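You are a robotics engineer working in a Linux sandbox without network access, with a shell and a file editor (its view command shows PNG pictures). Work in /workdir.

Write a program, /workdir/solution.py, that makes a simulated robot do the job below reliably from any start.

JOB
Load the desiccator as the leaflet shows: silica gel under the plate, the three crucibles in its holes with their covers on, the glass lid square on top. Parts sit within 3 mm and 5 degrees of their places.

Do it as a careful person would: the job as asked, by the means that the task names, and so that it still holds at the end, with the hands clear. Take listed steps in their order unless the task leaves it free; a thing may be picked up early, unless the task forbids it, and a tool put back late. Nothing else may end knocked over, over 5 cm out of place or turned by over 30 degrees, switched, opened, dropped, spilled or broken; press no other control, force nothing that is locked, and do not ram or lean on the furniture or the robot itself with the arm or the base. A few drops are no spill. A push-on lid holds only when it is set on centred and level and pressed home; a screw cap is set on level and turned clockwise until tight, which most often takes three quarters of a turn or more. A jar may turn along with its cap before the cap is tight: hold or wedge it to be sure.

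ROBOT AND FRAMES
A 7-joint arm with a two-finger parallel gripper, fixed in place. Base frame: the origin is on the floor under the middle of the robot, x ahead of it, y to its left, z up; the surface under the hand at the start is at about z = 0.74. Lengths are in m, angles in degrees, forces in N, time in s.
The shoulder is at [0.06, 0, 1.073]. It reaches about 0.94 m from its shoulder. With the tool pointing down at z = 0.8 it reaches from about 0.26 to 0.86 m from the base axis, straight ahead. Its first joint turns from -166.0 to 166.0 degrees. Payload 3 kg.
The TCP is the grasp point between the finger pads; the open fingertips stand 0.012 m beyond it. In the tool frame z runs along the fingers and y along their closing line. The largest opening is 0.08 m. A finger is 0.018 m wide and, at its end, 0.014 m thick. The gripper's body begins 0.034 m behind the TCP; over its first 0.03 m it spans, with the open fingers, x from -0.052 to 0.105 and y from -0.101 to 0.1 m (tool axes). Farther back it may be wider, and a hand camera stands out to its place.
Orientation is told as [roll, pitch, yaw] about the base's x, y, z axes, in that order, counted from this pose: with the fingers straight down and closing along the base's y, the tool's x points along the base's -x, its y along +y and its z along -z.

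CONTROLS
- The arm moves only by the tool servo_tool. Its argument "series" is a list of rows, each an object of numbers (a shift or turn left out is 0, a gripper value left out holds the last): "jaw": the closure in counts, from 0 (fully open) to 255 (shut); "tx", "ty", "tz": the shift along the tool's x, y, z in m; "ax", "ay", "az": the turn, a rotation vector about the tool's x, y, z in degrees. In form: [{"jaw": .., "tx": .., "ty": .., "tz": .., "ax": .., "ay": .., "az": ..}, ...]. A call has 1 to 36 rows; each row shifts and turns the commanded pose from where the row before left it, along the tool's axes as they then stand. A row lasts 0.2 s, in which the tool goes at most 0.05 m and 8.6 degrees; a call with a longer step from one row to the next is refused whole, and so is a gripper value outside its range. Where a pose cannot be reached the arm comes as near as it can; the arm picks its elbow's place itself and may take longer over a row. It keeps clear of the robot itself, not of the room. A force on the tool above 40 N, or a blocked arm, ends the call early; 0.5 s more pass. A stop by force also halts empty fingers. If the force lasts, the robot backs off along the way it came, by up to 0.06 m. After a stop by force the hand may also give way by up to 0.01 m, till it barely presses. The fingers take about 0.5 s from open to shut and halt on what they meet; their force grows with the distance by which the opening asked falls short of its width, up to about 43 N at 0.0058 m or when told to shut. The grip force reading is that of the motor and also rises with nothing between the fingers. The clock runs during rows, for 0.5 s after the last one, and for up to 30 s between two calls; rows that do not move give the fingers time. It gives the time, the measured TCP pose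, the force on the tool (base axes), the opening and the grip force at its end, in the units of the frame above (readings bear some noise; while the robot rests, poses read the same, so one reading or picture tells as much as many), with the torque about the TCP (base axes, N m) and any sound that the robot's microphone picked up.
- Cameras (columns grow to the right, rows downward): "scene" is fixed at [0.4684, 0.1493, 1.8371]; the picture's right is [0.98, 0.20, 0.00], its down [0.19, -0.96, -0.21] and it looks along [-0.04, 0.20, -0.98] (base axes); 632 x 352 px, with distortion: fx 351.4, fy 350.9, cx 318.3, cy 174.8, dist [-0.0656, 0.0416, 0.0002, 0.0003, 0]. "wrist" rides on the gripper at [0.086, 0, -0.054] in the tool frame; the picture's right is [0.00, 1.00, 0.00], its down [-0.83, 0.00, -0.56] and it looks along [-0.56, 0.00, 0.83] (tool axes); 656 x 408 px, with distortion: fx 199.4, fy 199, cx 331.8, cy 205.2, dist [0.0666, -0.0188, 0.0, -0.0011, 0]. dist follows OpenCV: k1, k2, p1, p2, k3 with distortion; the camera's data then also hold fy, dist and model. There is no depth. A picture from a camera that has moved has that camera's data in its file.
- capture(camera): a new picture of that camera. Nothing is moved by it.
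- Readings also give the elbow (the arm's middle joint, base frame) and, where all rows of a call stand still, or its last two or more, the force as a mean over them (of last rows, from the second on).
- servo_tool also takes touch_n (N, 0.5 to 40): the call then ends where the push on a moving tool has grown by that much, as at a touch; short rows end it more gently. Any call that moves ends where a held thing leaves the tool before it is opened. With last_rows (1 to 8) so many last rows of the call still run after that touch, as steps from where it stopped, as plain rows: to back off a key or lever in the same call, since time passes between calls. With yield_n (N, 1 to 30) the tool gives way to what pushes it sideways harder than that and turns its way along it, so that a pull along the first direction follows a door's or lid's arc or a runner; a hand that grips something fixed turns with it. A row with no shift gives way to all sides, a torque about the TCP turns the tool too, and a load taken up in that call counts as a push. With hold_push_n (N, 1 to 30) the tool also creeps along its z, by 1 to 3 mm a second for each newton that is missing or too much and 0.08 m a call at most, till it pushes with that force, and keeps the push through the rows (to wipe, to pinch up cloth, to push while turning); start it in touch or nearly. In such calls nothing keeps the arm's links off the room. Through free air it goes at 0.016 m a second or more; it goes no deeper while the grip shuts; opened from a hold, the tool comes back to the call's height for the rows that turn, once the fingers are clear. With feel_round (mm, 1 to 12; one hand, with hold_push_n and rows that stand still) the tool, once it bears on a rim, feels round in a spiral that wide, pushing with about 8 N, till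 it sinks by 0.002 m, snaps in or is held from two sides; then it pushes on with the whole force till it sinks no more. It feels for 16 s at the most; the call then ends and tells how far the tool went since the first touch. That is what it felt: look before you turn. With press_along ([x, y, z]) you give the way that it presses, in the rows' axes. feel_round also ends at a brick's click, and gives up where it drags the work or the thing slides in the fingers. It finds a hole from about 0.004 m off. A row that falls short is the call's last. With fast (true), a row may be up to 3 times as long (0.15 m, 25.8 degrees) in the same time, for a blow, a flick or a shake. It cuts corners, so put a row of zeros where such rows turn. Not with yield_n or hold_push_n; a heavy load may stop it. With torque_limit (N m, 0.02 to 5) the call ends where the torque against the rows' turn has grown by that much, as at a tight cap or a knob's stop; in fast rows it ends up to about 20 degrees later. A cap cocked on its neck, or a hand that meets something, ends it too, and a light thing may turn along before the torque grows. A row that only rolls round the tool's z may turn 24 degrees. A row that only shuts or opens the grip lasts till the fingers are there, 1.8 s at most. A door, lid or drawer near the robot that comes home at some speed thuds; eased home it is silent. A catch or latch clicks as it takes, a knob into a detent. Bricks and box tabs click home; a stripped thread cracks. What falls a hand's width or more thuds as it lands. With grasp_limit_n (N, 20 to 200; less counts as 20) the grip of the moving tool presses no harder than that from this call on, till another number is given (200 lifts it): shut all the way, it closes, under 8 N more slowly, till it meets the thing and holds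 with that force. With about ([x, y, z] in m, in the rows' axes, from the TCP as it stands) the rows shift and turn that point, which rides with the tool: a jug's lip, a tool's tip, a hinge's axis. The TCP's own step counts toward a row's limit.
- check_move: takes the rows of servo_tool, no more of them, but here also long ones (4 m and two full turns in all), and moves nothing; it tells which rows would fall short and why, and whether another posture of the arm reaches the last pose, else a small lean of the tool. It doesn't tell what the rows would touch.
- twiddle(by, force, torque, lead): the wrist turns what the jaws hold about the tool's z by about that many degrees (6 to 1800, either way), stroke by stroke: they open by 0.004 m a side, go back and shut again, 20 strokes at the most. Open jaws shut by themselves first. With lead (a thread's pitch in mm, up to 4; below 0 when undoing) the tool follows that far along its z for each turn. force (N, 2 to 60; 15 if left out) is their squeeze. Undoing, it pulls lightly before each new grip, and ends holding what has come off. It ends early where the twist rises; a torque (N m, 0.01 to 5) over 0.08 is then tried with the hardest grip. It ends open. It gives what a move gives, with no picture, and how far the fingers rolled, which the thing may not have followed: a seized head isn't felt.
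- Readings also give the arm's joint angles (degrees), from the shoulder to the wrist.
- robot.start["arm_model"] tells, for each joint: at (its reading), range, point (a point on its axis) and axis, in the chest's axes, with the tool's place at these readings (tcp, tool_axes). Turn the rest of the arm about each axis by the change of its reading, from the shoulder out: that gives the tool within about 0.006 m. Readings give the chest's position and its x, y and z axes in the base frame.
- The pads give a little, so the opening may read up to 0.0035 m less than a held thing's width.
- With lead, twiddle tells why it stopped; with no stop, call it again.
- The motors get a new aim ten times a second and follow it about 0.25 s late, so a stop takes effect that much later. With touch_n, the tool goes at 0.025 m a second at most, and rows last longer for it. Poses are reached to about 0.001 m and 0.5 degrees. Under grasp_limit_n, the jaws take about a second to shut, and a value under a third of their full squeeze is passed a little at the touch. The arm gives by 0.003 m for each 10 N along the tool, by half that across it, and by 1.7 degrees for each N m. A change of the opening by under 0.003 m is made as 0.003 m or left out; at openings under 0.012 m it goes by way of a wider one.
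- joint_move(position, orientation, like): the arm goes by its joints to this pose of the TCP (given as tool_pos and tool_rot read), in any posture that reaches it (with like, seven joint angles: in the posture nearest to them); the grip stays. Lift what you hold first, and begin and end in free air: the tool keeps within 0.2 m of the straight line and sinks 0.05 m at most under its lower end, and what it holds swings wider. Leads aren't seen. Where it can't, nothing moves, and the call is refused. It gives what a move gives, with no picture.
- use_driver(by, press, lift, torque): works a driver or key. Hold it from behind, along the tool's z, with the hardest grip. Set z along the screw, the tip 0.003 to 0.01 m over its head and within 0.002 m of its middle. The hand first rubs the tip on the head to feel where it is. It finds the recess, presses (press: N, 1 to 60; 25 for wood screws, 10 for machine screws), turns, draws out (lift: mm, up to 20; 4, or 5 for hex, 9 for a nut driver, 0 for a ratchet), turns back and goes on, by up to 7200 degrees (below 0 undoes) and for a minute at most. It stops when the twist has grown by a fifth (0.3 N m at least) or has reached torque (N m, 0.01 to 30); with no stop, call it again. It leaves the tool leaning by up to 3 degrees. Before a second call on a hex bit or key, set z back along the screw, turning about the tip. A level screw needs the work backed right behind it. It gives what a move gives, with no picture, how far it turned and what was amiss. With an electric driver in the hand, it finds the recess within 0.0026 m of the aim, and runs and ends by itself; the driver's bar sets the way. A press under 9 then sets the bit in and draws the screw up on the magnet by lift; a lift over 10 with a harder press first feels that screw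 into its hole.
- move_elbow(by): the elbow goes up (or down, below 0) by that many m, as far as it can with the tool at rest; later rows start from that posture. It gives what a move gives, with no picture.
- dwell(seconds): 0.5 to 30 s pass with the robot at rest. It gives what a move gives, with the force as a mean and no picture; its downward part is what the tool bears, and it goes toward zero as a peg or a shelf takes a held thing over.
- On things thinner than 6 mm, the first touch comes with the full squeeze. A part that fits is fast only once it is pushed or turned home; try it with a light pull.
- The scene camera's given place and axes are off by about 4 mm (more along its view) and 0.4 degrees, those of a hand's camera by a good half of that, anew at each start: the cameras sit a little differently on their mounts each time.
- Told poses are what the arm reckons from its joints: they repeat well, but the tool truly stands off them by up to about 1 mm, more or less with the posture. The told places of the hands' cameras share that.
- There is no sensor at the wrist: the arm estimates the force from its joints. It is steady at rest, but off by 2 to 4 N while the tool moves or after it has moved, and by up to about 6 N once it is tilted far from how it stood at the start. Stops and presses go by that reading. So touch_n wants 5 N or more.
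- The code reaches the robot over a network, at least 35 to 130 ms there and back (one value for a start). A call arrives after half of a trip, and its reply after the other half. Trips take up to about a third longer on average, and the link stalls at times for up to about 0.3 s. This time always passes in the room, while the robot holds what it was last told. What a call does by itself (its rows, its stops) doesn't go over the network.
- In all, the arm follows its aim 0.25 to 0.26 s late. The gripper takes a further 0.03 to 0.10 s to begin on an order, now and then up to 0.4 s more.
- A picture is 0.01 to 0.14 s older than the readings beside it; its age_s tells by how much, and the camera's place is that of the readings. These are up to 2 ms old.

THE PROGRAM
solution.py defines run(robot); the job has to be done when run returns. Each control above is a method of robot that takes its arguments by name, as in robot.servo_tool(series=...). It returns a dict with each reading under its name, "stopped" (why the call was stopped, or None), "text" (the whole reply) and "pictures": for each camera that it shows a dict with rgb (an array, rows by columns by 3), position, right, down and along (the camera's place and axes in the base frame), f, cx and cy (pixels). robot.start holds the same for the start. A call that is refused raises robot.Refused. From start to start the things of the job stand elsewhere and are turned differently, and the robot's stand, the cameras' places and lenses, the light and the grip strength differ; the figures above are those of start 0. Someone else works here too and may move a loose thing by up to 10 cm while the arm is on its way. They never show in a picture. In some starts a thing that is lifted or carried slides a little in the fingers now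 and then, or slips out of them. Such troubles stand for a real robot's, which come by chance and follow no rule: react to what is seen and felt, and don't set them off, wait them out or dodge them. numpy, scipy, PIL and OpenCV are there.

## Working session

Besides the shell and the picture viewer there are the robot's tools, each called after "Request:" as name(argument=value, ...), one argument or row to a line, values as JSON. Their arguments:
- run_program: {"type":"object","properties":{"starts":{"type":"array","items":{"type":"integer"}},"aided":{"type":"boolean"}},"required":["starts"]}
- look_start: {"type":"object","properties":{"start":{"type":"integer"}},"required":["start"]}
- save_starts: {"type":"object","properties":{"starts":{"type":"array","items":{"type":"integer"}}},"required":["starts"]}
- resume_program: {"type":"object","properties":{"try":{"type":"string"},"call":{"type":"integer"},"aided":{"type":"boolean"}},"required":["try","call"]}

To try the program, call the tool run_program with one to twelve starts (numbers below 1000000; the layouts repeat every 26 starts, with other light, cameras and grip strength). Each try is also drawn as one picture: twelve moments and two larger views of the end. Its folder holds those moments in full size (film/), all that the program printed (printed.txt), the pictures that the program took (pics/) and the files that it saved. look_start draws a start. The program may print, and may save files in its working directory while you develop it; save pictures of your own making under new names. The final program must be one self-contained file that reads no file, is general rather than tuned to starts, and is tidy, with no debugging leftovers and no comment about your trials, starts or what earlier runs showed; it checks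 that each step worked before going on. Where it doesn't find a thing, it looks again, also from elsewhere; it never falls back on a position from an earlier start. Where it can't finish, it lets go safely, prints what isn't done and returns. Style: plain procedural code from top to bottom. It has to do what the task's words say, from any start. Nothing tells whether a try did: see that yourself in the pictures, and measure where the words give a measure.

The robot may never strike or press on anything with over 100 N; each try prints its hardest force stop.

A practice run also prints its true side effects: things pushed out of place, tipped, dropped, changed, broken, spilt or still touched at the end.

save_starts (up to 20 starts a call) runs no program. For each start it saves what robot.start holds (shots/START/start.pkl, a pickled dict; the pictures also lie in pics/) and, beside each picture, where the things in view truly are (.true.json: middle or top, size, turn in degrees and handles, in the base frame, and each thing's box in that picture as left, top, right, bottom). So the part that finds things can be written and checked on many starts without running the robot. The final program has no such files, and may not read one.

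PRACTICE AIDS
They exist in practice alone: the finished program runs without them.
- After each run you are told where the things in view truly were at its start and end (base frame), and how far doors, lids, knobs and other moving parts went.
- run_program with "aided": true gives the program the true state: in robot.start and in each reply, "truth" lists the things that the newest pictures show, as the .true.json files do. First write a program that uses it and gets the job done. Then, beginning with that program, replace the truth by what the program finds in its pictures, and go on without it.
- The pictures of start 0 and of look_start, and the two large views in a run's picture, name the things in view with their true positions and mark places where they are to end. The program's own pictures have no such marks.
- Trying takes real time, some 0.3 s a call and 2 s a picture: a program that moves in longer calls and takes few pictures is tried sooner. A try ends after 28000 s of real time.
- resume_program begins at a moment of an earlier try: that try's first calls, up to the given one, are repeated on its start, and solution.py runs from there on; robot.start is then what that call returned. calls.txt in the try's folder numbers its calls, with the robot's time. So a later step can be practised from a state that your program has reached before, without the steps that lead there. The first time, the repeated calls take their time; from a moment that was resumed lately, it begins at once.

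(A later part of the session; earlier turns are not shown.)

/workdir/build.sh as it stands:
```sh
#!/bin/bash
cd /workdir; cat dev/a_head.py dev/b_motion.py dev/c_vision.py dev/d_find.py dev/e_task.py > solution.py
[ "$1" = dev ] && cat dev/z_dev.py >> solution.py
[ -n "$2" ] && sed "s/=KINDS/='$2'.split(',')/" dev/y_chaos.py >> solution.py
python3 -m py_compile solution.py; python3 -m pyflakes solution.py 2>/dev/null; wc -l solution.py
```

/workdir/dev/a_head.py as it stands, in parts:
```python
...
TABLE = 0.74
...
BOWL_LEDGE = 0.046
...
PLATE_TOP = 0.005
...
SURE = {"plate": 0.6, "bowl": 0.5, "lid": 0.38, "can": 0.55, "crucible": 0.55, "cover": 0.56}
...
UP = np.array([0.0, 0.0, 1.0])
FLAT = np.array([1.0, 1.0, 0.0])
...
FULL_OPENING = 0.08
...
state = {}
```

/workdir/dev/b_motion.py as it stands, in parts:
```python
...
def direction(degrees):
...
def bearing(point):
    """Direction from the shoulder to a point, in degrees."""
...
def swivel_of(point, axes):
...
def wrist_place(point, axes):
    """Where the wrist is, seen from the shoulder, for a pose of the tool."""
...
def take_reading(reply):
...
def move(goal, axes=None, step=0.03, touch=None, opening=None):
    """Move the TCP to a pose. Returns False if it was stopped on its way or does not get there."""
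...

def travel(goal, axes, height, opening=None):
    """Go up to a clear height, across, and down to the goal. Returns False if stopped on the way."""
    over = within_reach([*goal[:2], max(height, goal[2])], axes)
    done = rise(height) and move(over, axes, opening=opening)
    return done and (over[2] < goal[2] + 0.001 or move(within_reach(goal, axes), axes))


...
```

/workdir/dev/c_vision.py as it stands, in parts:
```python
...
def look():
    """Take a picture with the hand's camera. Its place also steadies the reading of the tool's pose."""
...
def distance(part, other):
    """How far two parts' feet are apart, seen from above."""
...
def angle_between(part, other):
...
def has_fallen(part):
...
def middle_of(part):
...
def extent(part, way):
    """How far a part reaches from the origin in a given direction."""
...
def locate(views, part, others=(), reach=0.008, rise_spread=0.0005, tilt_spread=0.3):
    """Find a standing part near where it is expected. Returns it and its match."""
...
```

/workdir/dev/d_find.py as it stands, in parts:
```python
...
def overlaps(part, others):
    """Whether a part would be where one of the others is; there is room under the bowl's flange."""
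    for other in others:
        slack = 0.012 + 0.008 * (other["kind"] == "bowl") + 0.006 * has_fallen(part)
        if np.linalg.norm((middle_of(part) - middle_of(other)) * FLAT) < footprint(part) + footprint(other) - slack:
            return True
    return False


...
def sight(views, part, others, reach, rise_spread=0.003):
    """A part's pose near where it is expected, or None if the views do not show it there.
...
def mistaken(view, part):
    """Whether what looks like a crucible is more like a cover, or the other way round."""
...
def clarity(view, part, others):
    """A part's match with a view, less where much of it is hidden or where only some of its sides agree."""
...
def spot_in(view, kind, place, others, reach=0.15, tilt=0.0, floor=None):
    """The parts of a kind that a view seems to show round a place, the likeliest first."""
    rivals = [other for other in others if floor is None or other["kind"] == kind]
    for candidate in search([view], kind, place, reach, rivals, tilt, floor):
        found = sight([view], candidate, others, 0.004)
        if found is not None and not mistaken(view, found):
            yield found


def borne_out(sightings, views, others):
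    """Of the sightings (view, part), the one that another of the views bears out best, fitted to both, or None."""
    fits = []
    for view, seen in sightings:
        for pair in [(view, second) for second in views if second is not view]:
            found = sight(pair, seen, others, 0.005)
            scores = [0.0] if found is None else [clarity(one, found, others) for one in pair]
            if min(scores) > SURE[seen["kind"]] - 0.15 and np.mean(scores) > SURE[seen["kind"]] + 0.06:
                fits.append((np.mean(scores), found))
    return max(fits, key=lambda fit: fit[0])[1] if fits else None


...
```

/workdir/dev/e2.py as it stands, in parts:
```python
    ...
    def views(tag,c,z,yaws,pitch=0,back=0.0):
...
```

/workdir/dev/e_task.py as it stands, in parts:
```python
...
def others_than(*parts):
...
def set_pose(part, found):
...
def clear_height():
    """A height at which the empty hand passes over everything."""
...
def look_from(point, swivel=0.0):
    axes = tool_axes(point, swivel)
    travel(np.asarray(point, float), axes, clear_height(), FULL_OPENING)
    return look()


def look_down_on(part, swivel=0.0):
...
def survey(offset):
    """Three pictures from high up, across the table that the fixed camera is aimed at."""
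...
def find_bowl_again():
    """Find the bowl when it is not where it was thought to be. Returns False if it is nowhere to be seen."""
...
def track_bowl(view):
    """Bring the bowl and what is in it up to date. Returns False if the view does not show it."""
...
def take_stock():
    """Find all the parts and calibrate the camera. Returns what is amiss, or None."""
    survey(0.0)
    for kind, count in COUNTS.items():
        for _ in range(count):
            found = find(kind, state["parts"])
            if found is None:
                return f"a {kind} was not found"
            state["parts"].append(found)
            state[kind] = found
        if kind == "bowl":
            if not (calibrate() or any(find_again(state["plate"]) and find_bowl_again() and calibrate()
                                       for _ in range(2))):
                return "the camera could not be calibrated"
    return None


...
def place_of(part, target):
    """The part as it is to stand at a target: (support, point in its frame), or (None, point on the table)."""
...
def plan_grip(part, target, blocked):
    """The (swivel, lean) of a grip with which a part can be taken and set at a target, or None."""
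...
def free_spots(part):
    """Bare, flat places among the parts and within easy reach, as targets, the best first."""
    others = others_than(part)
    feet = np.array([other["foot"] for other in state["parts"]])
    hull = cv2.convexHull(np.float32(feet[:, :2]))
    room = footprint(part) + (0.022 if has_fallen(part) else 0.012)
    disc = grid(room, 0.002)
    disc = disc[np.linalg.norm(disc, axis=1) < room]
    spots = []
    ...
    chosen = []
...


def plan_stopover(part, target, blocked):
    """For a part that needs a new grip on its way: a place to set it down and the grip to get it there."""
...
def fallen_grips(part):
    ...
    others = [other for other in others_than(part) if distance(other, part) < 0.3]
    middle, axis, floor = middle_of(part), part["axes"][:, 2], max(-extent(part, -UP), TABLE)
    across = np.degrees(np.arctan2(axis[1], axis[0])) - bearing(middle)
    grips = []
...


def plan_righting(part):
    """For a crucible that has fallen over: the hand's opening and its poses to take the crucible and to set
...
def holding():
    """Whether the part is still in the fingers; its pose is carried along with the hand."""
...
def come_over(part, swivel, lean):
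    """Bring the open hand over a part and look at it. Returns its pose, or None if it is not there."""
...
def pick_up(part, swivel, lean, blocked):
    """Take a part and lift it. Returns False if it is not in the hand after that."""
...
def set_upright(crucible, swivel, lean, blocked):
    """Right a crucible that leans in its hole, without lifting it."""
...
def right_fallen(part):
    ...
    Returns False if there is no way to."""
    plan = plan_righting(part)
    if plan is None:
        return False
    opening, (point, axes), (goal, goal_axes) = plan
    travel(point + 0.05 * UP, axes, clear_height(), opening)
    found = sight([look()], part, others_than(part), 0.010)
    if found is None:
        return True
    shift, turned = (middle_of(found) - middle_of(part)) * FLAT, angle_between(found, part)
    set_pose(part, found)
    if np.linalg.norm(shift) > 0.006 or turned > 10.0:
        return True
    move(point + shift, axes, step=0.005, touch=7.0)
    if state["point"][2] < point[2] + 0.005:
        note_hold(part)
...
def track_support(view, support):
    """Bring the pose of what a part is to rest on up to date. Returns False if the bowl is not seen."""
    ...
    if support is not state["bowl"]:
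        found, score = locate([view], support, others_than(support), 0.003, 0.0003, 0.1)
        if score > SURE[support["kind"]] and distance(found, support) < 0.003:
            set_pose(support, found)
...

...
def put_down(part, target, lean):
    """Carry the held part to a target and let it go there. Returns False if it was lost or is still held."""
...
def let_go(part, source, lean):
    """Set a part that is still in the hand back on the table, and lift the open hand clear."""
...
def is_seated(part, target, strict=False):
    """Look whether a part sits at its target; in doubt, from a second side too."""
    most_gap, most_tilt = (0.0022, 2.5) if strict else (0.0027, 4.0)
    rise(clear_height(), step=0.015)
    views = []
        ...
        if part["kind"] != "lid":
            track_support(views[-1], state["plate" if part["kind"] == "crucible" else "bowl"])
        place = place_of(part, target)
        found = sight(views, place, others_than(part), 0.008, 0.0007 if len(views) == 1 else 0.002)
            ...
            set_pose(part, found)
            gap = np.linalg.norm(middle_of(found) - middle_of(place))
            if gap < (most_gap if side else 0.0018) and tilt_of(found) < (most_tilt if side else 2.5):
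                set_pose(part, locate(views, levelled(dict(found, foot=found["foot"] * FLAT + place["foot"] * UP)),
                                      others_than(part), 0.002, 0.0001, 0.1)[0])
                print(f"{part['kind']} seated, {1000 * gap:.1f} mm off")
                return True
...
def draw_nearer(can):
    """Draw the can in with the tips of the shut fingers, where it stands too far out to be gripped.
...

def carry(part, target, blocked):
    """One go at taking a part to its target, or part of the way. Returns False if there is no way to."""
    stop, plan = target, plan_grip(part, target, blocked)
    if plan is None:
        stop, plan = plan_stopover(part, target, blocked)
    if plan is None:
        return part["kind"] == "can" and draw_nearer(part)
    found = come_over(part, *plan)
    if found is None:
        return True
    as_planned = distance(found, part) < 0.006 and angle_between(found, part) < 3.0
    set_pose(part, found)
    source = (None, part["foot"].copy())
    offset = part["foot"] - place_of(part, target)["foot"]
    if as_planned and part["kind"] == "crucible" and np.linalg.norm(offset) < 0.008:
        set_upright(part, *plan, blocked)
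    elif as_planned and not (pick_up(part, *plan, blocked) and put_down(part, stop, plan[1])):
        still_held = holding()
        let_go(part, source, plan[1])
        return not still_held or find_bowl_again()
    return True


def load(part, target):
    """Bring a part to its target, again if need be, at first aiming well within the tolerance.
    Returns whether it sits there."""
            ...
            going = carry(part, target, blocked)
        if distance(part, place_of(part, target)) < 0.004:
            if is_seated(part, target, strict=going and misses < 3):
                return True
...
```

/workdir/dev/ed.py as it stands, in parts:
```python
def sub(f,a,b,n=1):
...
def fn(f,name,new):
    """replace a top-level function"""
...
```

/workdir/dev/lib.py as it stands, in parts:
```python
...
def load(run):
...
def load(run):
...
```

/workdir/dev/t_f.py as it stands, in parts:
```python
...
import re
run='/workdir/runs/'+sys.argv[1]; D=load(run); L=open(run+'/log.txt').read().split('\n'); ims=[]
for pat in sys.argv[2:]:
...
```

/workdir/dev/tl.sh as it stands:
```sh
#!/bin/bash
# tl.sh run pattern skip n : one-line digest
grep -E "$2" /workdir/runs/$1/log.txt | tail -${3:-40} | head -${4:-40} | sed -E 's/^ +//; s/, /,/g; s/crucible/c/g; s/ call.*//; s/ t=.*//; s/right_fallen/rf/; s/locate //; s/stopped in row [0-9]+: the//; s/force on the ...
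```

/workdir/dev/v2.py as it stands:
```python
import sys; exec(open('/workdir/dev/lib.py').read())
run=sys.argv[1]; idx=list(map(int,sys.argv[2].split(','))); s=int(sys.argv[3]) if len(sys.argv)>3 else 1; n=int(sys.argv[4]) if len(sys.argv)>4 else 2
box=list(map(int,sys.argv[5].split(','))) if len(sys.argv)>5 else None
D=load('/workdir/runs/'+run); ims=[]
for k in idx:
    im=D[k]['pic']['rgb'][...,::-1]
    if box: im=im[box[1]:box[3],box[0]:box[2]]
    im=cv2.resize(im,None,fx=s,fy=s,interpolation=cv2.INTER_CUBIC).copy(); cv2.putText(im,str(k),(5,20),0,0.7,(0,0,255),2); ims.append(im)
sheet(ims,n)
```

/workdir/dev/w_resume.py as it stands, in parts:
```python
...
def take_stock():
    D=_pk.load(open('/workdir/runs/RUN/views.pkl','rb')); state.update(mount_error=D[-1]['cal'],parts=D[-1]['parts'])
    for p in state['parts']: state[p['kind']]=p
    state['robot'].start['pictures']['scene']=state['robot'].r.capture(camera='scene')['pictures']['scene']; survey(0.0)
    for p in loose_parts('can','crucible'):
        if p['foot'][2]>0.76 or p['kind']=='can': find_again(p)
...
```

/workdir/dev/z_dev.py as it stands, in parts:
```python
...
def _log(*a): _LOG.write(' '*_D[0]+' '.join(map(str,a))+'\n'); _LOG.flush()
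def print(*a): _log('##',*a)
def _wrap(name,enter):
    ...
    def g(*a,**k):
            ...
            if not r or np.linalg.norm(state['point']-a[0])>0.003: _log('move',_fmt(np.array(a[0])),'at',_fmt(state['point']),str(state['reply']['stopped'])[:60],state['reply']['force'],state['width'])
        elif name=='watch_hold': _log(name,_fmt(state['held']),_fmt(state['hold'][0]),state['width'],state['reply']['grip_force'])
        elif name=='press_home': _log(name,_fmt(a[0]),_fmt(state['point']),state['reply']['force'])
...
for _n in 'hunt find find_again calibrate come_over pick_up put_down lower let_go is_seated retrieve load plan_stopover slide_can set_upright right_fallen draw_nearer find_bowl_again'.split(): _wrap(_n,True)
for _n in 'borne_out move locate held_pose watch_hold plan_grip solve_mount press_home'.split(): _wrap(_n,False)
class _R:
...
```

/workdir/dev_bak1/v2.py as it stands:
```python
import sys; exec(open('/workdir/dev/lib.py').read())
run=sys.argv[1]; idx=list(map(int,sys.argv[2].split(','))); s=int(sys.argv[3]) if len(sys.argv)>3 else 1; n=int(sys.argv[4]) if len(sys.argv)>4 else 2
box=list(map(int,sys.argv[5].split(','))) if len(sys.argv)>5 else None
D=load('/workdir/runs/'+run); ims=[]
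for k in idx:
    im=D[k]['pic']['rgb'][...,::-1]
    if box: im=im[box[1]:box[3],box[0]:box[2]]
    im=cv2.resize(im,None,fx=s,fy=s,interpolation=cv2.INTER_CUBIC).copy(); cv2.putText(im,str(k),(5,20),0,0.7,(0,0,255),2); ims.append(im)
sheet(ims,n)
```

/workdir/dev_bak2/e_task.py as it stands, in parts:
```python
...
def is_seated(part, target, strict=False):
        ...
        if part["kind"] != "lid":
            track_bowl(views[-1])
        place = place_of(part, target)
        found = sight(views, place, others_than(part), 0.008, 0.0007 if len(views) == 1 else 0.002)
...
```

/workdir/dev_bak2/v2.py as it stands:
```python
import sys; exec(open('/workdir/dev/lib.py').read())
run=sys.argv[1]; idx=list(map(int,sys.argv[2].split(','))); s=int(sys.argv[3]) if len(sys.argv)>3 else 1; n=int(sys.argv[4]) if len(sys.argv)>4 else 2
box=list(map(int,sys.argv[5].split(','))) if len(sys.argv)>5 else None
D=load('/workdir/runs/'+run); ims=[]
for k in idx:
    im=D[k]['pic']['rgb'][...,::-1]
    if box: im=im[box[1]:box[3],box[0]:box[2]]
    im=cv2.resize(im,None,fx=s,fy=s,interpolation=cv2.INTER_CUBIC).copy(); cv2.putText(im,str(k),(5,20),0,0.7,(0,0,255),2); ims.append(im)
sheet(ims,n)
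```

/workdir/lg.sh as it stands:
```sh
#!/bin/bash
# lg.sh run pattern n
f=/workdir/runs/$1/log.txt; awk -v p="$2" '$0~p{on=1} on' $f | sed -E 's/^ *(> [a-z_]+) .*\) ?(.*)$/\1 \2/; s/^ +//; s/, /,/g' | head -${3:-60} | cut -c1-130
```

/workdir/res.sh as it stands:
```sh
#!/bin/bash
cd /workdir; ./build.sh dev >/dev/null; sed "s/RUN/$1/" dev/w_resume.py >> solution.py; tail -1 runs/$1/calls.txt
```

View /workdir/view/a.png

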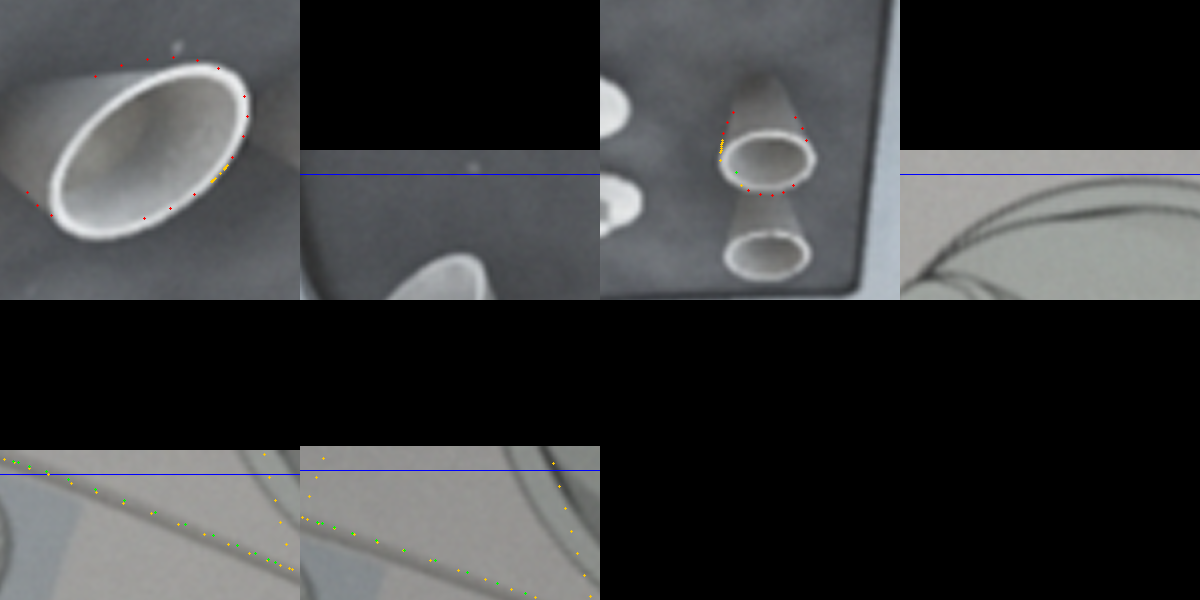

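```bash
cd /workdir; cat > dev/t_j.py <<'E'
exec(open('/workdir/dev/lib.py').read())
D=load('/workdir/runs/031_start4')
for k in list(range(112,124)):
    o=D[k]; print(k,o['point'].round(3),round(swivel_of(o['point'],o['axes'])),o['r']['joint angles'],[l for l in o['r']['text'].split('\n') if 'short' in l or 'limit' in l][:1])
import collections
J=[]
for run in glob.glob('/workdir/runs/02[23]*'):
    J+=[o['r']['joint angles'] for o in pickle.load(open(run+'/views.pkl','rb'))]
print(np.min(J,0),np.max(J,0)); s=pickle.load(open(glob.glob('/workdir/shots/*/start.pkl')[0],'rb')); print(s['arm_model']['range'])
E
python3 dev/t_j.py; grep -hE "^ *move .* None" runs/02[23]*/log.txt runs/03*/log.txt | awk '{gsub(/[][,]/," "); d=sqrt(($2-$6)^2+($3-$7)^2+($4-$8)^2); if(d>0.008) print}' | wc -l;  grep -cE "^ *move .* None" runs/02[23]*/log.txt | tr '\n' ' ' | sed 's#runs/##g; s#/log.txt##g'
```

```text
112 [0.538 0.27  1.049] 0 [72.3, 1.8, -43.2, 120.2, 1.8, 58.3, -1.3] []
113 [0.339 0.475 1.049] 0 [83.9, 1.8, -24.6, 119.9, 0.7, 58.4, -0.2] []
114 [0.066 0.55  1.05 ] 0 [94.7, 1.5, -5.3, 120.0, 0.1, 58.6, 0.1] []
115 [0.615 0.521 0.93 ] 50 [53.2, 49.1, -15.8, 66.5, 12.9, 66.2, -55.6] []
116 [-0.109  0.478  0.93 ] 50 [93.1, 5.4, 16.3, 135.1, -2.4, 40.0, -48.5] []
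117 [ 0.653 -0.139  0.926] 50 [102.7, -57.7, -102.1, 108.8, -61.4, 70.2, -14.2] []
118 [0.609 0.415 0.931] 154 [163.7, -80.6, -90.3, 88.0, -80.7, 89.9, -119.3] ['out of reach, approached as far as the arm can: row 1 (row 1: joint 1 at its end (1 is at the shoulder); short by 0.024 m and 7.0 degrees)']
119 [0.61  0.415 0.931] 146 [163.7, -81.8, -89.4, 87.8, -81.8, 90.6, -111.7] ['out of reach, approached as far as the arm can: row 1 (row 1: joint 1 at its end (1 is at the shoulder); short by 0.004 m and 5.0 degrees)']
120 [0.613 0.415 0.931] 144 [163.9, -81.6, -89.5, 87.4, -81.8, 90.5, -110.0] ['out of reach, approached as far as the arm can: row 1 (row 1: joint 1 at its end (1 is at the shoulder); short by 0.012 m and 6.0 degrees)']
121 [0.708 0.172 0.818] 62 [129.6, -84.2, -106.1, 101.1, -72.5, 51.5, -34.6] []
122 [0.692 0.281 0.957] 90 [151.9, -83.6, -84.5, 85.8, -84.3, 96.0, -55.9] []
123 [0.637 0.233 0.957] 180 [137.8, -80.8, -84.8, 103.9, -79.9, 92.5, -139.8] []
[ -16.7   -6.2  -32.2   37.   -62.     9.9 -174.7] [ 82.4  85.7  72.6 153.   45.8  83.7 102.7]
[[-164.0, 164.0], [-99.0, 99.0], [-164.0, 164.0], [6.0, 174.0], [-164.0, 164.0], [-33.0, 179.0], [-209.0, 119.0]]
33
022_start1:11 022_start12:7 022_start13:6 022_start2:5 022_start4:13 022_start5:11 022_start6:5 022_start9:10 023_start16:11 023_start17:8 023_start20:7 023_start22:8 023_start23:3 023_start24:9 023_start25:10 023_start8:12 
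```

```bash
cd /workdir; grep -E "^ *move .* None" runs/02[23]*/log.txt | awk '{l=$0; gsub(/[][,]/," "); d=sqrt(($3-$7)^2+($4-$8)^2+($5-$9)^2); if(d>0.005) print l}' | tr -s ' ' | cut -c1-110 | head; cat > dev/t_j.py <<'E'
exec(open('/workdir/dev/lib.py').read())
for run in sorted(glob.glob('/workdir/runs/02[23]*')+glob.glob('/workdir/runs/031*')):
    S=[]
    for o in pickle.load(open(run+'/views.pkl','rb')):
        take_reading(o['r']); w=wrist_place(state['point'],state['axes']); side=np.cross(UP,w); S.append(abs((o['r']['elbow']-state['shoulder'])@side/np.linalg.norm(side)))
    print('%.2f'%max(S),end=' ')
E
python3 dev/t_j.py
```

```text
0.13 0.13 0.21 0.13 0.05 0.13 0.09 0.19 0.05 0.21 0.10 0.12 0.08 0.15 0.09 0.11 0.08 0.09 0.13 0.24 0.13 0.14 
```

```bash
cd /workdir; cat > /tmp/p.py <<'E'
exec(open('/workdir/dev/ed.py').read())
sub('e_task.py','''            track_support(views[-1], state["plate" if part["kind"] == "crucible" else "bowl"])
''','''            track_bowl(views[-1])
''')
sub('e_task.py','''            gap = np.linalg.norm(middle_of(found) - middle_of(place))
''','''            gap = np.linalg.norm((middle_of(found) - middle_of(place)) * weights)
''')
sub('e_task.py','''    """Look whether a part sits at its target; in doubt, from a second side too."""
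    most_gap, most_tilt = (0.0022, 2.5) if strict else (0.0027, 4.0)
''','''    """Look whether a part sits at its target; in doubt, from a second side too. A crucible that is
    upright and at the right depth is centred by its hole, wherever the plate has shifted within its play."""
    most_gap, most_tilt = (0.0022, 2.5) if strict else (0.0027, 4.0)
    weights = [0.35, 0.35, 1.0] if part["kind"] == "crucible" else 1.0
''')
sub('e_task.py','''print(f"{part['kind']} seated, {1000 * gap:.1f} mm off")''','''print(f"{part['kind']} seated, {1000 * distance(part, place):.1f} mm off")''')
sub('e_task.py','''        if distance(part, place_of(part, target)) < 0.004:
            if is_seated''','''        if distance(part, place_of(part, target)) < 0.007 and not has_fallen(part):
            if is_seated''')
sub('e_task.py','''        found, score = locate([view], support, others_than(support), 0.003, 0.0003, 0.1)
        if score > SURE[support["kind"]] and distance(found, support) < 0.003:''','''        found, score = locate([view], support, others_than(support), 0.004, 0.0003, 0.1)
        if score > SURE[support["kind"]] and distance(found, support) < 0.005:''')
fn('e_task.py','carry','''def carry(part, target, blocked):
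    """One go at taking a part to its target, or part of the way. Returns False if there is no way to."""
    for most_turn in (3.0, 5.0, 10.0):
        stop, plan = target, plan_grip(part, target, blocked)
        if plan is None:
            stop, plan = plan_stopover(part, target, blocked)
        if plan is None:
            return part["kind"] == "can" and draw_nearer(part)
        found = come_over(part, *plan)
        if found is None:
            return True
        as_planned = distance(found, part) < 0.006 and angle_between(found, part) < most_turn
        set_pose(part, found)
        if as_planned:
            break
    source = (None, part["foot"].copy())
    offset = part["foot"] - place_of(part, target)["foot"]
    if as_planned and part["kind"] == "crucible" and np.linalg.norm(offset) < 0.008:
        set_upright(part, *plan, blocked)
    elif as_planned and not (pick_up(part, *plan, blocked) and put_down(part, stop, plan[1])):
        still_held = holding()
        let_go(part, source, plan[1])
        return not still_held or find_bowl_again()
    return True
''')
sub('e_task.py','''    plan = plan_righting(part)
    if plan is None:
        return False
    opening, (point, axes), (goal, goal_axes) = plan
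    travel(point + 0.05 * UP, axes, clear_height(), opening)
    found = sight([look()], part, others_than(part), 0.010)
    if found is None:
        return True
    shift, turned = (middle_of(found) - middle_of(part)) * FLAT, angle_between(found, part)
    set_pose(part, found)
    if np.linalg.norm(shift) > 0.006 or turned > 10.0:
        return True
    move(point + shift, axes, step=0.005, touch=7.0)
''','''    survey(0.0)
    plan = plan_righting(part)
    if plan is None:
        return False
    opening, (point, axes), (goal, goal_axes) = plan
    travel(point + 0.05 * UP, axes, clear_height(), opening)
    found = sight([look()], part, others_than(part), 0.006)
    shift = np.zeros(3)
    if found is not None and angle_between(found, part) < 15.0:
        shift = (middle_of(found) - middle_of(part)) * FLAT
        part["foot"] = part["foot"] + shift
    move(point + shift, axes, step=0.005, touch=7.0)
''')
sub('e_task.py','''    middle, axis, floor = middle_of(part), part["axes"][:, 2], max(-extent(part, -UP), TABLE)
''','''    middle, axis = middle_of(part), part["axes"][:, 2]
    floor = max(-extent(part, -UP), TABLE if middle[2] < TABLE + BOWL_LEDGE else TABLE + BOWL_LEDGE + PLATE_TOP)
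''')
sub('e_task.py','''    feet = np.array([other["foot"] for other in state["parts"]])
''','''    feet = state["first_places"]
''')
sub('e_task.py','''                return "the camera could not be calibrated"
''','''                return "the camera could not be calibrated"
    state["first_places"] = np.array([part["foot"] for part in state["parts"]])
''')
sub('e_task.py','''    travel(np.asarray(point, float), axes, clear_height(), FULL_OPENING)
    return look()''','''    travel(np.asarray(point, float), axes, clear_height(), FULL_OPENING)
    if raise_elbow():
        travel(np.asarray(point, float), axes, clear_height())
    return look()''')
sub('b_motion.py','''def travel(''','''def raise_elbow():
    """Bring the elbow back up if it has swung far to one side. Returns whether it had."""
    aside = np.cross(UP, direction(bearing(state["point"])))
    swung = abs((state["reply"]["elbow"] - state["shoulder"]) @ aside) > 0.16
    if swung:
        take_reading(state["robot"].move_elbow(by=0.3))
    return swung


def travel(''')
sub('d_find.py','''0.006 * has_fallen(part)''','''0.006 * has_fallen(part) * (other["kind"] != "crucible")''')
sub('d_find.py','''        if found is not None and not mistaken(view, found):
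            yield found''','''        if found is not None and not overlaps(found, rivals) and not mistaken(view, found):
            yield found''')
sub('d_find.py','''        for pair in [(view, second) for second in views if second is not view]:
''','''        apart = [second for second in views if np.linalg.norm(second["told_place"] - view["told_place"]) > 0.06]
        for pair in [(view, second) for second in apart]:
''')
sub('d_find.py','''            scores = [0.0] if found is None else [clarity(one, found, others) for one in pair]
''','''            if found is None or overlaps(found, [other for other in others if other["kind"] == seen["kind"]]):
                continue
            scores = [clarity(one, found, others) for one in pair]
''')
sub('z_dev.py',"'borne_out move ","'raise_elbow borne_out move ")
sub('z_dev.py',"        elif name=='watch_hold'","        elif name=='raise_elbow':\n            if r: _log(name,state['reply']['joint angles'],state['reply']['text'][:100])\n        elif name=='watch_hold'")
sub('w_resume.py',"    for p in state['parts']: state[p['kind']]=p\n","    for p in state['parts']: state[p['kind']]=p\n    state['first_places']=np.array([p['foot'] for p in [o for o in D if len(o['parts'])==10][0]['parts']])\n")
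E
python3 /tmp/p.py; ./build.sh dev crucible
```

```text
1656 solution.py
```

Request:
run_program(
  starts=[0,2,4,5,7,10],
  aided=true,
)

```text
start 0: the program ran to its end; ended at 657 s after 387 calls; force stops 0; side effects: none; picture: runs/032_start0/film.png
truly, at the start (base frame, m): desiccator bowl middle [0.516, 0.454, 0.783], turned -26.0 degrees; silica gel can middle [0.808, 0.092, 0.755], turned -9.0 degrees; porcelain plate middle [0.262, 0.552, 0.77], turned -21.0 degrees; crucible middle [0.655, 0.345, 0.764], turned -45.0 degrees; crucible cover middle [0.55, 0.224, 0.753], turned -169.0 degrees; crucible middle [0.706, 0.294, 0.764], turned -45.0 degrees; crucible cover middle [0.646, 0.235, 0.755], turned -45.0 degrees; crucible middle [0.757, 0.243, 0.764], turned -45.0 degrees; crucible cover middle [0.699, 0.182, 0.755], turned -45.0 degrees; desiccator lid middle [0.389, 0.699, 0.783], turned -41.0 degrees; desiccator tray middle [0.331, 0.632, 0.745], turned -41.0 degrees
truly, at the end (base frame, m): desiccator bowl middle [0.516, 0.454, 0.783], turned -26.0 degrees; porcelain plate middle [0.516, 0.454, 0.812], turned -46.0 degrees; crucible cover middle [0.545, 0.481, 0.819], turned -171.0 degrees; crucible middle [0.479, 0.465, 0.794], turned 7.0 degrees; crucible cover middle [0.48, 0.466, 0.819], turned -26.0 degrees; crucible middle [0.525, 0.416, 0.794], turned 63.0 degrees; crucible cover middle [0.526, 0.417, 0.819], turned -19.0 degrees; desiccator lid middle [0.516, 0.455, 0.865], turned -61.0 degrees; desiccator tray middle [0.331, 0.632, 0.745], turned -41.0 degrees; crucible tray middle [0.7, 0.241, 0.745], turned -45.0 degrees
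cru 38.9/2 cru 38.6/1 cru 39.1/1 cov 39.6/2 cov 37.9/1 cov 38.3/1 lid 1.0/0 pla 0.0/0 can 0.0/0
cpu 90 pics 116 pick_up:14 find_again:6 hunt:6 let_go:3 right_fallen:3 ['The desiccator is loaded.']

start 2: the program ran to its end; ended at 773 s after 447 calls; force stops 0; side effects: none; picture: runs/032_start2/film.png
truly, at the start (base frame, m): desiccator bowl middle [0.549, 0.521, 0.783], turned -51.0 degrees; silica gel can middle [0.854, 0.118, 0.755], turned 174.0 degrees; porcelain plate middle [0.244, 0.629, 0.77], turned -37.0 degrees; crucible middle [0.694, 0.369, 0.764], turned -43.0 degrees; crucible cover middle [0.621, 0.218, 0.753], turned 111.0 degrees; crucible middle [0.747, 0.32, 0.764], turned -43.0 degrees; crucible cover middle [0.69, 0.258, 0.755], turned -43.0 degrees; crucible middle [0.8, 0.271, 0.764], turned -43.0 degrees; crucible cover middle [0.744, 0.208, 0.755], turned -43.0 degrees; desiccator lid middle [0.407, 0.734, 0.783], turned -57.0 degrees
truly, at the end (base frame, m): desiccator bowl middle [0.549, 0.521, 0.783], turned -51.0 degrees; porcelain plate middle [0.548, 0.522, 0.812], turned -63.0 degrees; crucible middle [0.583, 0.539, 0.794], turned -42.0 degrees; crucible cover middle [0.516, 0.542, 0.819], turned 119.0 degrees; crucible middle [0.516, 0.543, 0.794], turned -139.0 degrees; crucible cover middle [0.583, 0.538, 0.819], turned -35.0 degrees; crucible middle [0.546, 0.483, 0.794], turned -113.0 degrees; crucible cover middle [0.546, 0.484, 0.819], turned -15.0 degrees; desiccator lid middle [0.444, 0.674, 0.82], turned -64.0 degrees; crucible tray middle [0.743, 0.266, 0.745], turned -43.0 degrees
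cru 38.5/1 cru 39.7/1 cru 38.1/0 cov 39.1/1 cov 38.0/1 cov 37.1/0 lid 185.6/28 pla 1.4/0 can 1.0/0
cpu 131 pics 145 pick_up:14 set_upright:1 find_again:6 hunt:6 let_go:4 right_fallen:2 ['Not done: the lid is not on the bowl, nor are the steps after that.']

start 4: the program ran to its end; ended at 555 s after 323 calls; force stops 0; side effects: none; picture: runs/032_start4/film.png
truly, at the start (base frame, m): desiccator bowl middle [0.474, 0.411, 0.783], turned -38.0 degrees; silica gel can middle [0.878, 0.115, 0.755], turned -17.0 degrees; porcelain plate middle [0.221, 0.485, 0.77], turned -25.0 degrees; crucible middle [0.619, 0.31, 0.764], turned -45.0 degrees; crucible cover middle [0.539, 0.24, 0.755], turned 64.0 degrees; crucible middle [0.67, 0.259, 0.764], turned -45.0 degrees; crucible cover middle [0.611, 0.199, 0.755], turned -45.0 degrees; crucible middle [0.721, 0.208, 0.764], turned -45.0 degrees; crucible cover middle [0.663, 0.147, 0.755], turned -45.0 degrees; desiccator lid middle [0.358, 0.623, 0.783], turned -45.0 degrees; desiccator tray middle [0.296, 0.56, 0.745], turned -45.0 degrees
truly, at the end (base frame, m): desiccator bowl middle [0.474, 0.411, 0.783], turned -38.0 degrees; porcelain plate middle [0.475, 0.413, 0.812], turned -52.0 degrees; crucible cover middle [0.506, 0.438, 0.819], turned 50.0 degrees; crucible middle [0.439, 0.428, 0.794], turned 41.0 degrees; crucible cover middle [0.44, 0.429, 0.819], turned -27.0 degrees; crucible cover middle [0.481, 0.376, 0.819], turned -17.0 degrees; desiccator lid middle [0.474, 0.412, 0.865], turned -57.0 degrees; desiccator tray middle [0.296, 0.56, 0.745], turned -45.0 degrees; crucible tray middle [0.665, 0.205, 0.745], turned -45.0 degrees
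cru 38.9/1 cru 36.5/1 cru 41.2/1 cov 41.9/1 cov 38.5/1 cov 35.7/1 lid 1.0/0 pla 2.2/0 can 2.0/0
cpu 101 pics 100 pick_up:12 slide_can:1 find_again:4 hunt:4 let_go:3 right_fallen:1 ['The desiccator is loaded.']

start 5: the program ran to its end; ended at 653 s after 368 calls; force stops 0; side effects: none; picture: runs/032_start5/film.png
truly, at the start (base frame, m): desiccator bowl middle [0.498, 0.501, 0.783], turned -53.0 degrees; silica gel can middle [0.797, 0.055, 0.755], turned 66.0 degrees; porcelain plate middle [0.262, 0.58, 0.77], turned -24.0 degrees; crucible middle [0.69, 0.38, 0.764], turned -45.0 degrees; crucible cover middle [0.614, 0.296, 0.755], turned 161.0 degrees; crucible middle [0.741, 0.33, 0.764], turned -45.0 degrees; crucible cover middle [0.682, 0.27, 0.755], turned -45.0 degrees; crucible middle [0.792, 0.279, 0.764], turned -45.0 degrees; crucible cover middle [0.734, 0.218, 0.755], turned -45.0 degrees; desiccator lid middle [0.396, 0.719, 0.783], turned -44.0 degrees; crucible tray middle [0.735, 0.276, 0.745], turned -45.0 degrees
truly, at the end (base frame, m): desiccator bowl middle [0.498, 0.501, 0.783], turned -53.0 degrees; porcelain plate middle [0.498, 0.503, 0.812], turned -46.0 degrees; crucible cover middle [0.526, 0.532, 0.819], turned -164.0 degrees; crucible middle [0.461, 0.514, 0.794], turned 154.0 degrees; crucible cover middle [0.462, 0.515, 0.819], turned -23.0 degrees; crucible middle [0.508, 0.466, 0.794], turned 47.0 degrees; crucible cover middle [0.508, 0.466, 0.819], turned -16.0 degrees; desiccator lid middle [0.498, 0.502, 0.865], turned -60.0 degrees; desiccator tray middle [0.335, 0.656, 0.745], turned -44.0 degrees
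cru 39.2/1 cru 36.4/1 cru 40.3/1 cov 41.8/1 cov 38.6/1 cov 36.4/1 lid 1.0/0 pla 2.0/0 can 2.0/0
cpu 95 pics 110 pick_up:13 find_again:7 hunt:7 let_go:3 right_fallen:3 ['The desiccator is loaded.']

start 7: the program ran to its end; ended at 996 s after 420 calls; force stops 0; side effects: none; picture: runs/032_start7/film.png
truly, at the start (base frame, m): desiccator bowl middle [0.62, 0.458, 0.783], turned -48.0 degrees; silica gel can middle [0.883, 0.062, 0.755], turned 136.0 degrees; porcelain plate middle [0.338, 0.55, 0.77], turned -27.0 degrees; crucible middle [0.725, 0.345, 0.764], turned -45.0 degrees; crucible cover middle [0.56, 0.301, 0.751], turned 126.0 degrees; crucible middle [0.776, 0.294, 0.764], turned -45.0 degrees; crucible cover middle [0.717, 0.235, 0.755], turned -45.0 degrees; crucible middle [0.827, 0.243, 0.764], turned -45.0 degrees; crucible cover middle [0.769, 0.182, 0.755], turned -45.0 degrees; desiccator lid middle [0.481, 0.681, 0.783], turned -47.0 degrees
truly, at the end (base frame, m): desiccator bowl middle [0.62, 0.458, 0.783], turned -48.0 degrees; porcelain plate middle [0.621, 0.459, 0.812], turned -52.0 degrees; crucible middle [0.652, 0.483, 0.794], turned -101.0 degrees; crucible cover middle [0.56, 0.301, 0.751], turned 126.0 degrees; crucible middle [0.585, 0.474, 0.794], turned -103.0 degrees; crucible cover middle [0.717, 0.235, 0.755], turned -45.0 degrees; crucible middle [0.708, 0.439, 0.755], turned 106.0 degrees; crucible cover middle [0.769, 0.182, 0.755], turned -45.0 degrees; desiccator lid middle [0.481, 0.681, 0.783], turned -47.0 degrees; desiccator tray middle [0.416, 0.621, 0.745], turned -47.0 degrees
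cru 40.6/1 cru 38.5/0 cru 90.0/77 cov 168.1/0 cov 243.2/0 cov 313.7/0 lid 262.8/0 pla 1.4/0 can 1.4/0
cpu 286 pics 155 pick_up:7 set_upright:1 find_again:7 hunt:16 let_go:3 right_fallen:8 ['Not done: a crucible is not in its hole, nor are the steps after that.']

start 10: the program ran to its end; ended at 546 s after 316 calls; force stops 0; side effects: none; picture: runs/032_start10/film.png
truly, at the start (base frame, m): desiccator bowl middle [0.614, 0.349, 0.783], turned -48.0 degrees; silica gel can middle [0.869, -0.064, 0.755], turned -75.0 degrees; porcelain plate middle [0.348, 0.423, 0.77], turned -26.0 degrees; crucible middle [0.767, 0.221, 0.764], turned -48.0 degrees; crucible cover middle [0.669, 0.147, 0.755], turned 69.0 degrees; crucible middle [0.815, 0.168, 0.764], turned -48.0 degrees; crucible cover middle [0.753, 0.112, 0.755], turned -48.0 degrees; crucible middle [0.863, 0.114, 0.764], turned -48.0 degrees; crucible cover middle [0.802, 0.056, 0.755], turned -48.0 degrees; desiccator lid middle [0.486, 0.559, 0.783], turned -46.0 degrees; desiccator tray middle [0.423, 0.497, 0.745], turned -46.0 degrees
truly, at the end (base frame, m): desiccator bowl middle [0.614, 0.349, 0.783], turned -48.0 degrees; porcelain plate middle [0.616, 0.348, 0.812], turned -48.0 degrees; crucible middle [0.624, 0.31, 0.794], turned 129.0 degrees; crucible cover middle [0.646, 0.375, 0.819], turned 88.0 degrees; crucible middle [0.579, 0.36, 0.794], turned -87.0 degrees; crucible cover middle [0.624, 0.31, 0.819], turned -36.0 degrees; crucible middle [0.645, 0.375, 0.794], turned 14.0 degrees; crucible cover middle [0.58, 0.36, 0.819], turned -18.0 degrees; desiccator lid middle [0.615, 0.35, 0.865], turned -66.0 degrees; desiccator tray middle [0.424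, 0.497, 0.745], turned -46.0 degrees
cru 40.3/0 cru 36.7/0 cru 40.5/0 cov 41.2/0 cov 40.3/0 cov 35.7/0 lid 1.4/0 pla 2.2/0 can 2.2/0
cpu 83 pics 99 pick_up:13 find_again:5 hunt:5 let_go:3 ['The desiccator is loaded.']
```

```bash
cd /workdir; grep -n "> load <lid" runs/032_start2/log.txt; ./lg.sh 032_start2 '> load <lid' 60 | grep -v "^pic" | head -30; grep -c "^ *pic" runs/032_start2/log.txt; dev/tl.sh 032_start7 "CHAOS|< hunt|< right_f|^ *move|< load|raise" 36 24 100
```

```text
986:> load <lid [406.4, 734.1, 744.3] 0 err[-1, 0, 0] t0> (<bowl [547.8, 521.4, 740.0] 0 err[-1, 0, 0] t0> [0.0, 0.0, 0.086])
> load 
plan_grip (0 5)
> come_over <lid [406.4,734.1,744.3] 0 err[-1,0,0] t0> 0 5
locate (<lid [406.4,734.1,744.0] 0 err[-1,0,0] t0> 0.7913)
locate (<lid [406.3,734.0,744.3] 0 err[-1,0,0] t0> 0.7923)
< come_over <lid [406.4,734.1,744.0] 0 err[-1,0,0] t0> t=637
> pick_up 
locate (<lid [406.5,734.2,743.9] 0 err[-1,0,0] t0> 0.6749)
< pick_up True t=642
> put_down 5
move [0.5479,0.5215,0.9259] at [0.4821,0.6196,0.9265] stopped in row 5: the held thing left the tool; the commande [0.6,-0.9,-1.0]
< put_down False t=645
> let_go 5
< let_go None t=648
> retrieve 
> find_again <lid [482.1,619.9,855.3] 0 err[37,-54,74] t28>
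> hunt lid [0.4821,0.6199,0.8553] [9]
locate (<lid [545.3,522.7,825.9] 0 err[101,-151,45] t28> 0.1216)
locate (<lid [549.0,519.8,825.1] 2 err[104,-153,44] t28> 0.4731)
borne_out None
locate (<lid [548.4,521.9,826.2] 0 err[104,-152,45] t28> 0.2756)
locate (<lid [548.7,520.9,827.6] 2 err[104,-152,47] t28> 0.3628)
borne_out None
locate (<lid [536.9,524.5,828.3] 0 err[93,-149,47] t28> 0.2646)
locate (<lid [537.5,524.3,825.9] 2 err[93,-149,45] t28> 0.314)
borne_out None
locate (<lid [544.7,506.6,826.1] 0 err[101,-167,45] t28> 0.4076)
locate (<lid [544.9,507.5,824.6] 0 err[101,-167,44] t28> 0.3055)
locate (<lid [544.4,507.8,825.0] 1 err[101,-166,44] t28> 0.2827)
locate (<lid [544.9,507.2,825.6] 0 err[101,-167,45] t28> 0.2763)
145
< hunt <c [377.9,503.8,755.2] 78 err[0,1,1] t77>
move [0.4138,0.4107,0.7772] at [0.4149,0.4108,0.7813]  touch a [-0.7,1.0,0.4] 0.0386
move [0.4149,0.4108,0.7772] at [0.4149,0.4109,0.7812]  touch a [-0.6,0.9,0.7] 0.0386
< rf True
< hunt <c [413.7,411.1,742.4] 0 err[0,-1,2] t0>
move [0.6504,0.4808,0.8134] at [0.6501,0.4808,0.8175]  touch a [-1.0,1.2,0.9] 0.0386
move [0.6498,0.4804,0.8145] at [0.6501,0.4808,0.8175] None [-2.3,-0.5,5.2] 0.0386
move [0.6501,0.4808,0.8877] at [0.6502,0.4804,0.8846] None [-0.4,-0.1,0.2] 0.0466
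< load True
< rf False
< load False
CHAOS c 3 10
move [0.5831,0.4715,0.897] at [0.6688,0.3921,0.8965] chaos: the held thing left [0.7,-0.8,0.3] 0.052
< hunt <c [711.9,353.8,754.4] 77 err[0,1,0] t77>
< hunt None
< hunt None
< hunt None
< hunt None
< hunt <c [727.9,436.6,751.0] 77 err[1,1,0] t77>
< rf False
< load False
move [0.4111,0.4269,0.7764] at [0.4113,0.4272,0.7806]  touch a [-1.4,0.7,0.5] 0.0384
move [0.4113,0.4272,0.7764] at [0.4112,0.4273,0.7806]  touch a [-1.3,0.3,0.4] 0.0384
< rf True
```

```bash
cd /workdir; n=$(awk '/> load <lid/{on=1} on&&/^ *pic/{print $2}' runs/032_start2/log.txt | sed -n '3p;4p;5p;6p' | tr '\n' ',' | sed 's/,$//'); echo $n; python3 dev/v2.py 032_start2 $n 1 2; cat dev/slips.py; python3 dev/slips.py 03 | tail -20
```

```text
119,120,121,122
import sys,re,glob
for f in sorted(sum([glob.glob('/workdir/runs/%s*/log.txt'%a) for a in sys.argv[1:]],[])):
    L=open(f).read().split('\n'); cur=None; stack=''; out=[]
    for i,l in enumerate(L):
        m=re.match(r'\s*> load <(\w+)',l)
        if m: cur=m.group(1)
        m=re.match(r'\s*> (pick_up|put_down|lower|set_upright|slide_can)',l)
        if m: stack=m.group(1)
        m=re.match(r'\s*< (pick_up|put_down) False',l)
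        if m:
            why='slip' if any('held thing left' in x for x in L[i-5:i]) else 'other'
            nxt=[x for x in L[i:i+60] if re.match(r'\s*< (find |retrieve)',x)]
            t=re.search(r'> ?|\] (\d+) err.* t(\d+)',nxt[0]) if nxt else None
            t=re.search(r' t(\d+)>',nxt[0]) if nxt else None
            out.append('%s:%s@%s%s'%(cur,why,stack,'/t'+t.group(1) if t else ''))
    if out: print(f.split('/')[-2],' '.join(out))
030_start0 crucible:slip@put_down/t77 crucible:slip@put_down/t77 crucible:slip@put_down/t0
030_start10 crucible:slip@put_down/t0 crucible:slip@put_down
030_start2 crucible:slip@put_down crucible:slip@put_down
030_start4 crucible:slip@put_down/t77 crucible:slip@put_down
030_start5 crucible:slip@put_down/t0 crucible:slip@put_down/t77 crucible:slip@put_down/t0
030_start7 crucible:slip@put_down/t0 crucible:other@pick_up/t0 crucible:slip@put_down
031_start0 crucible:slip@put_down crucible:slip@put_down
031_start10 crucible:slip@put_down crucible:slip@put_down crucible:slip@put_down
031_start2 crucible:slip@put_down crucible:slip@put_down crucible:slip@put_down
031_start4 crucible:slip@put_down crucible:slip@put_down crucible:other@pick_up crucible:other@pick_up crucible:other@pick_up crucible:other@pick_up crucible:other@pick_up crucible:other@pick_up crucible:other@pick_up crucible:other@pick_up crucible:other@pick_up crucible:other@pick_up crucible:other@pick_up crucible:other@pick_up crucible:other@pick_up crucible:other@pick_up crucible:other@pick_up
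031_start5 crucible:slip@put_down crucible:slip@put_down crucible:slip@put_down
031_start7 crucible:slip@put_down crucible:slip@put_down crucible:slip@put_down
032_start0 crucible:slip@put_down crucible:slip@put_down crucible:slip@put_down
032_start10 crucible:slip@put_down crucible:slip@put_down crucible:slip@put_down
032_start2 crucible:slip@put_down crucible:slip@put_down crucible:slip@put_down lid:slip@put_down
032_start4 crucible:slip@put_down crucible:slip@put_down crucible:slip@put_down
032_start5 crucible:slip@put_down crucible:slip@put_down crucible:slip@put_down
032_start7 crucible:slip@put_down crucible:slip@put_down crucible:slip@put_down
```

View /workdir/view/a.png

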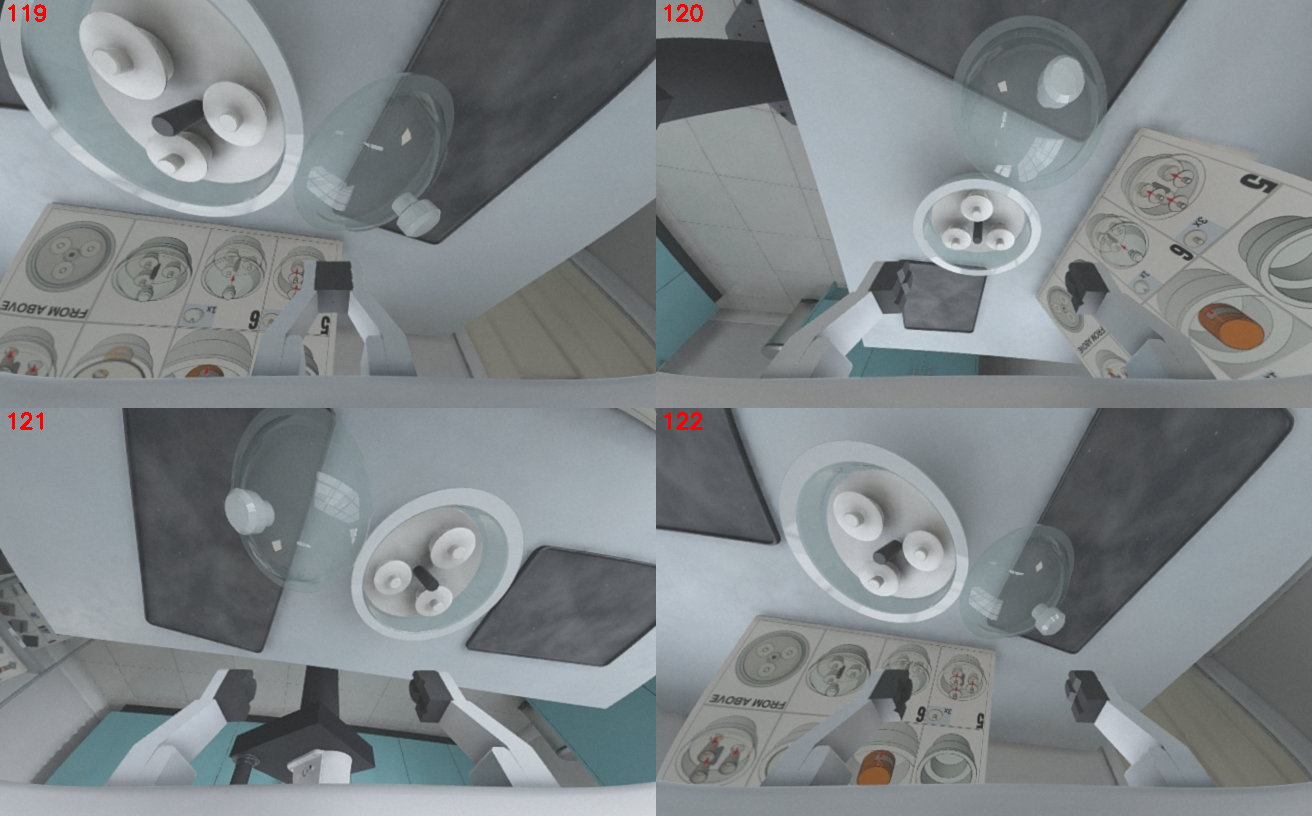

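```bash
cd /workdir; for r in $(ls runs); do [ -f runs/$r/log.txt ] && ! grep -q CHAOS runs/$r/log.txt && python3 dev/slips.py ${r}; done 2>/dev/null | sort -u | grep slip | cut -c1-150; grep -l CHAOS runs/*/log.txt | while read f; do echo -n "$(echo $f | cut -d/ -f2):$(grep CHAOS $f | awk '{print $2}' | sort -u | tr '\n' ',') "; done | cut -c1-400
```

```text
011_start19 crucible:slip@put_down
016_start23 plate:slip@pick_up/t0 crucible:other@pick_up crucible:other@pick_up crucible:other@pick_up crucible:other@pick_up crucible:other@pick_up c
020_start19 can:slip@pick_up/t0 crucible:other@lower/t0
020_start23 can:other@lower/t0 crucible:slip@pick_up/t0 crucible:slip@pick_up/t0
021_start23 can:other@lower/t0 can:other@lower/t0 can:slip@put_down/t0
022_start13 crucible:slip@pick_up/t0
022_start4 lid:slip@pick_up/t0
022_start6 can:slip@pick_up/t0
023_start23 crucible:slip@put_down/t77
023_start25 lid:slip@pick_up/t0
028_start23 can:slip@put_down/t0
025_start0:crucible, 025_start3:crucible, 030_start0:crucible, 030_start10:crucible, 030_start2:crucible, 030_start4:crucible, 030_start5:crucible, 030_start7:crucible, 031_start0:crucible, 031_start10:crucible, 031_start2:crucible, 031_start4:crucible, 031_start5:crucible, 031_start7:crucible, 032_start0:crucible, 032_start10:crucible, 032_start2:crucible, 032_start4:crucible, 032_start5:crucible
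```

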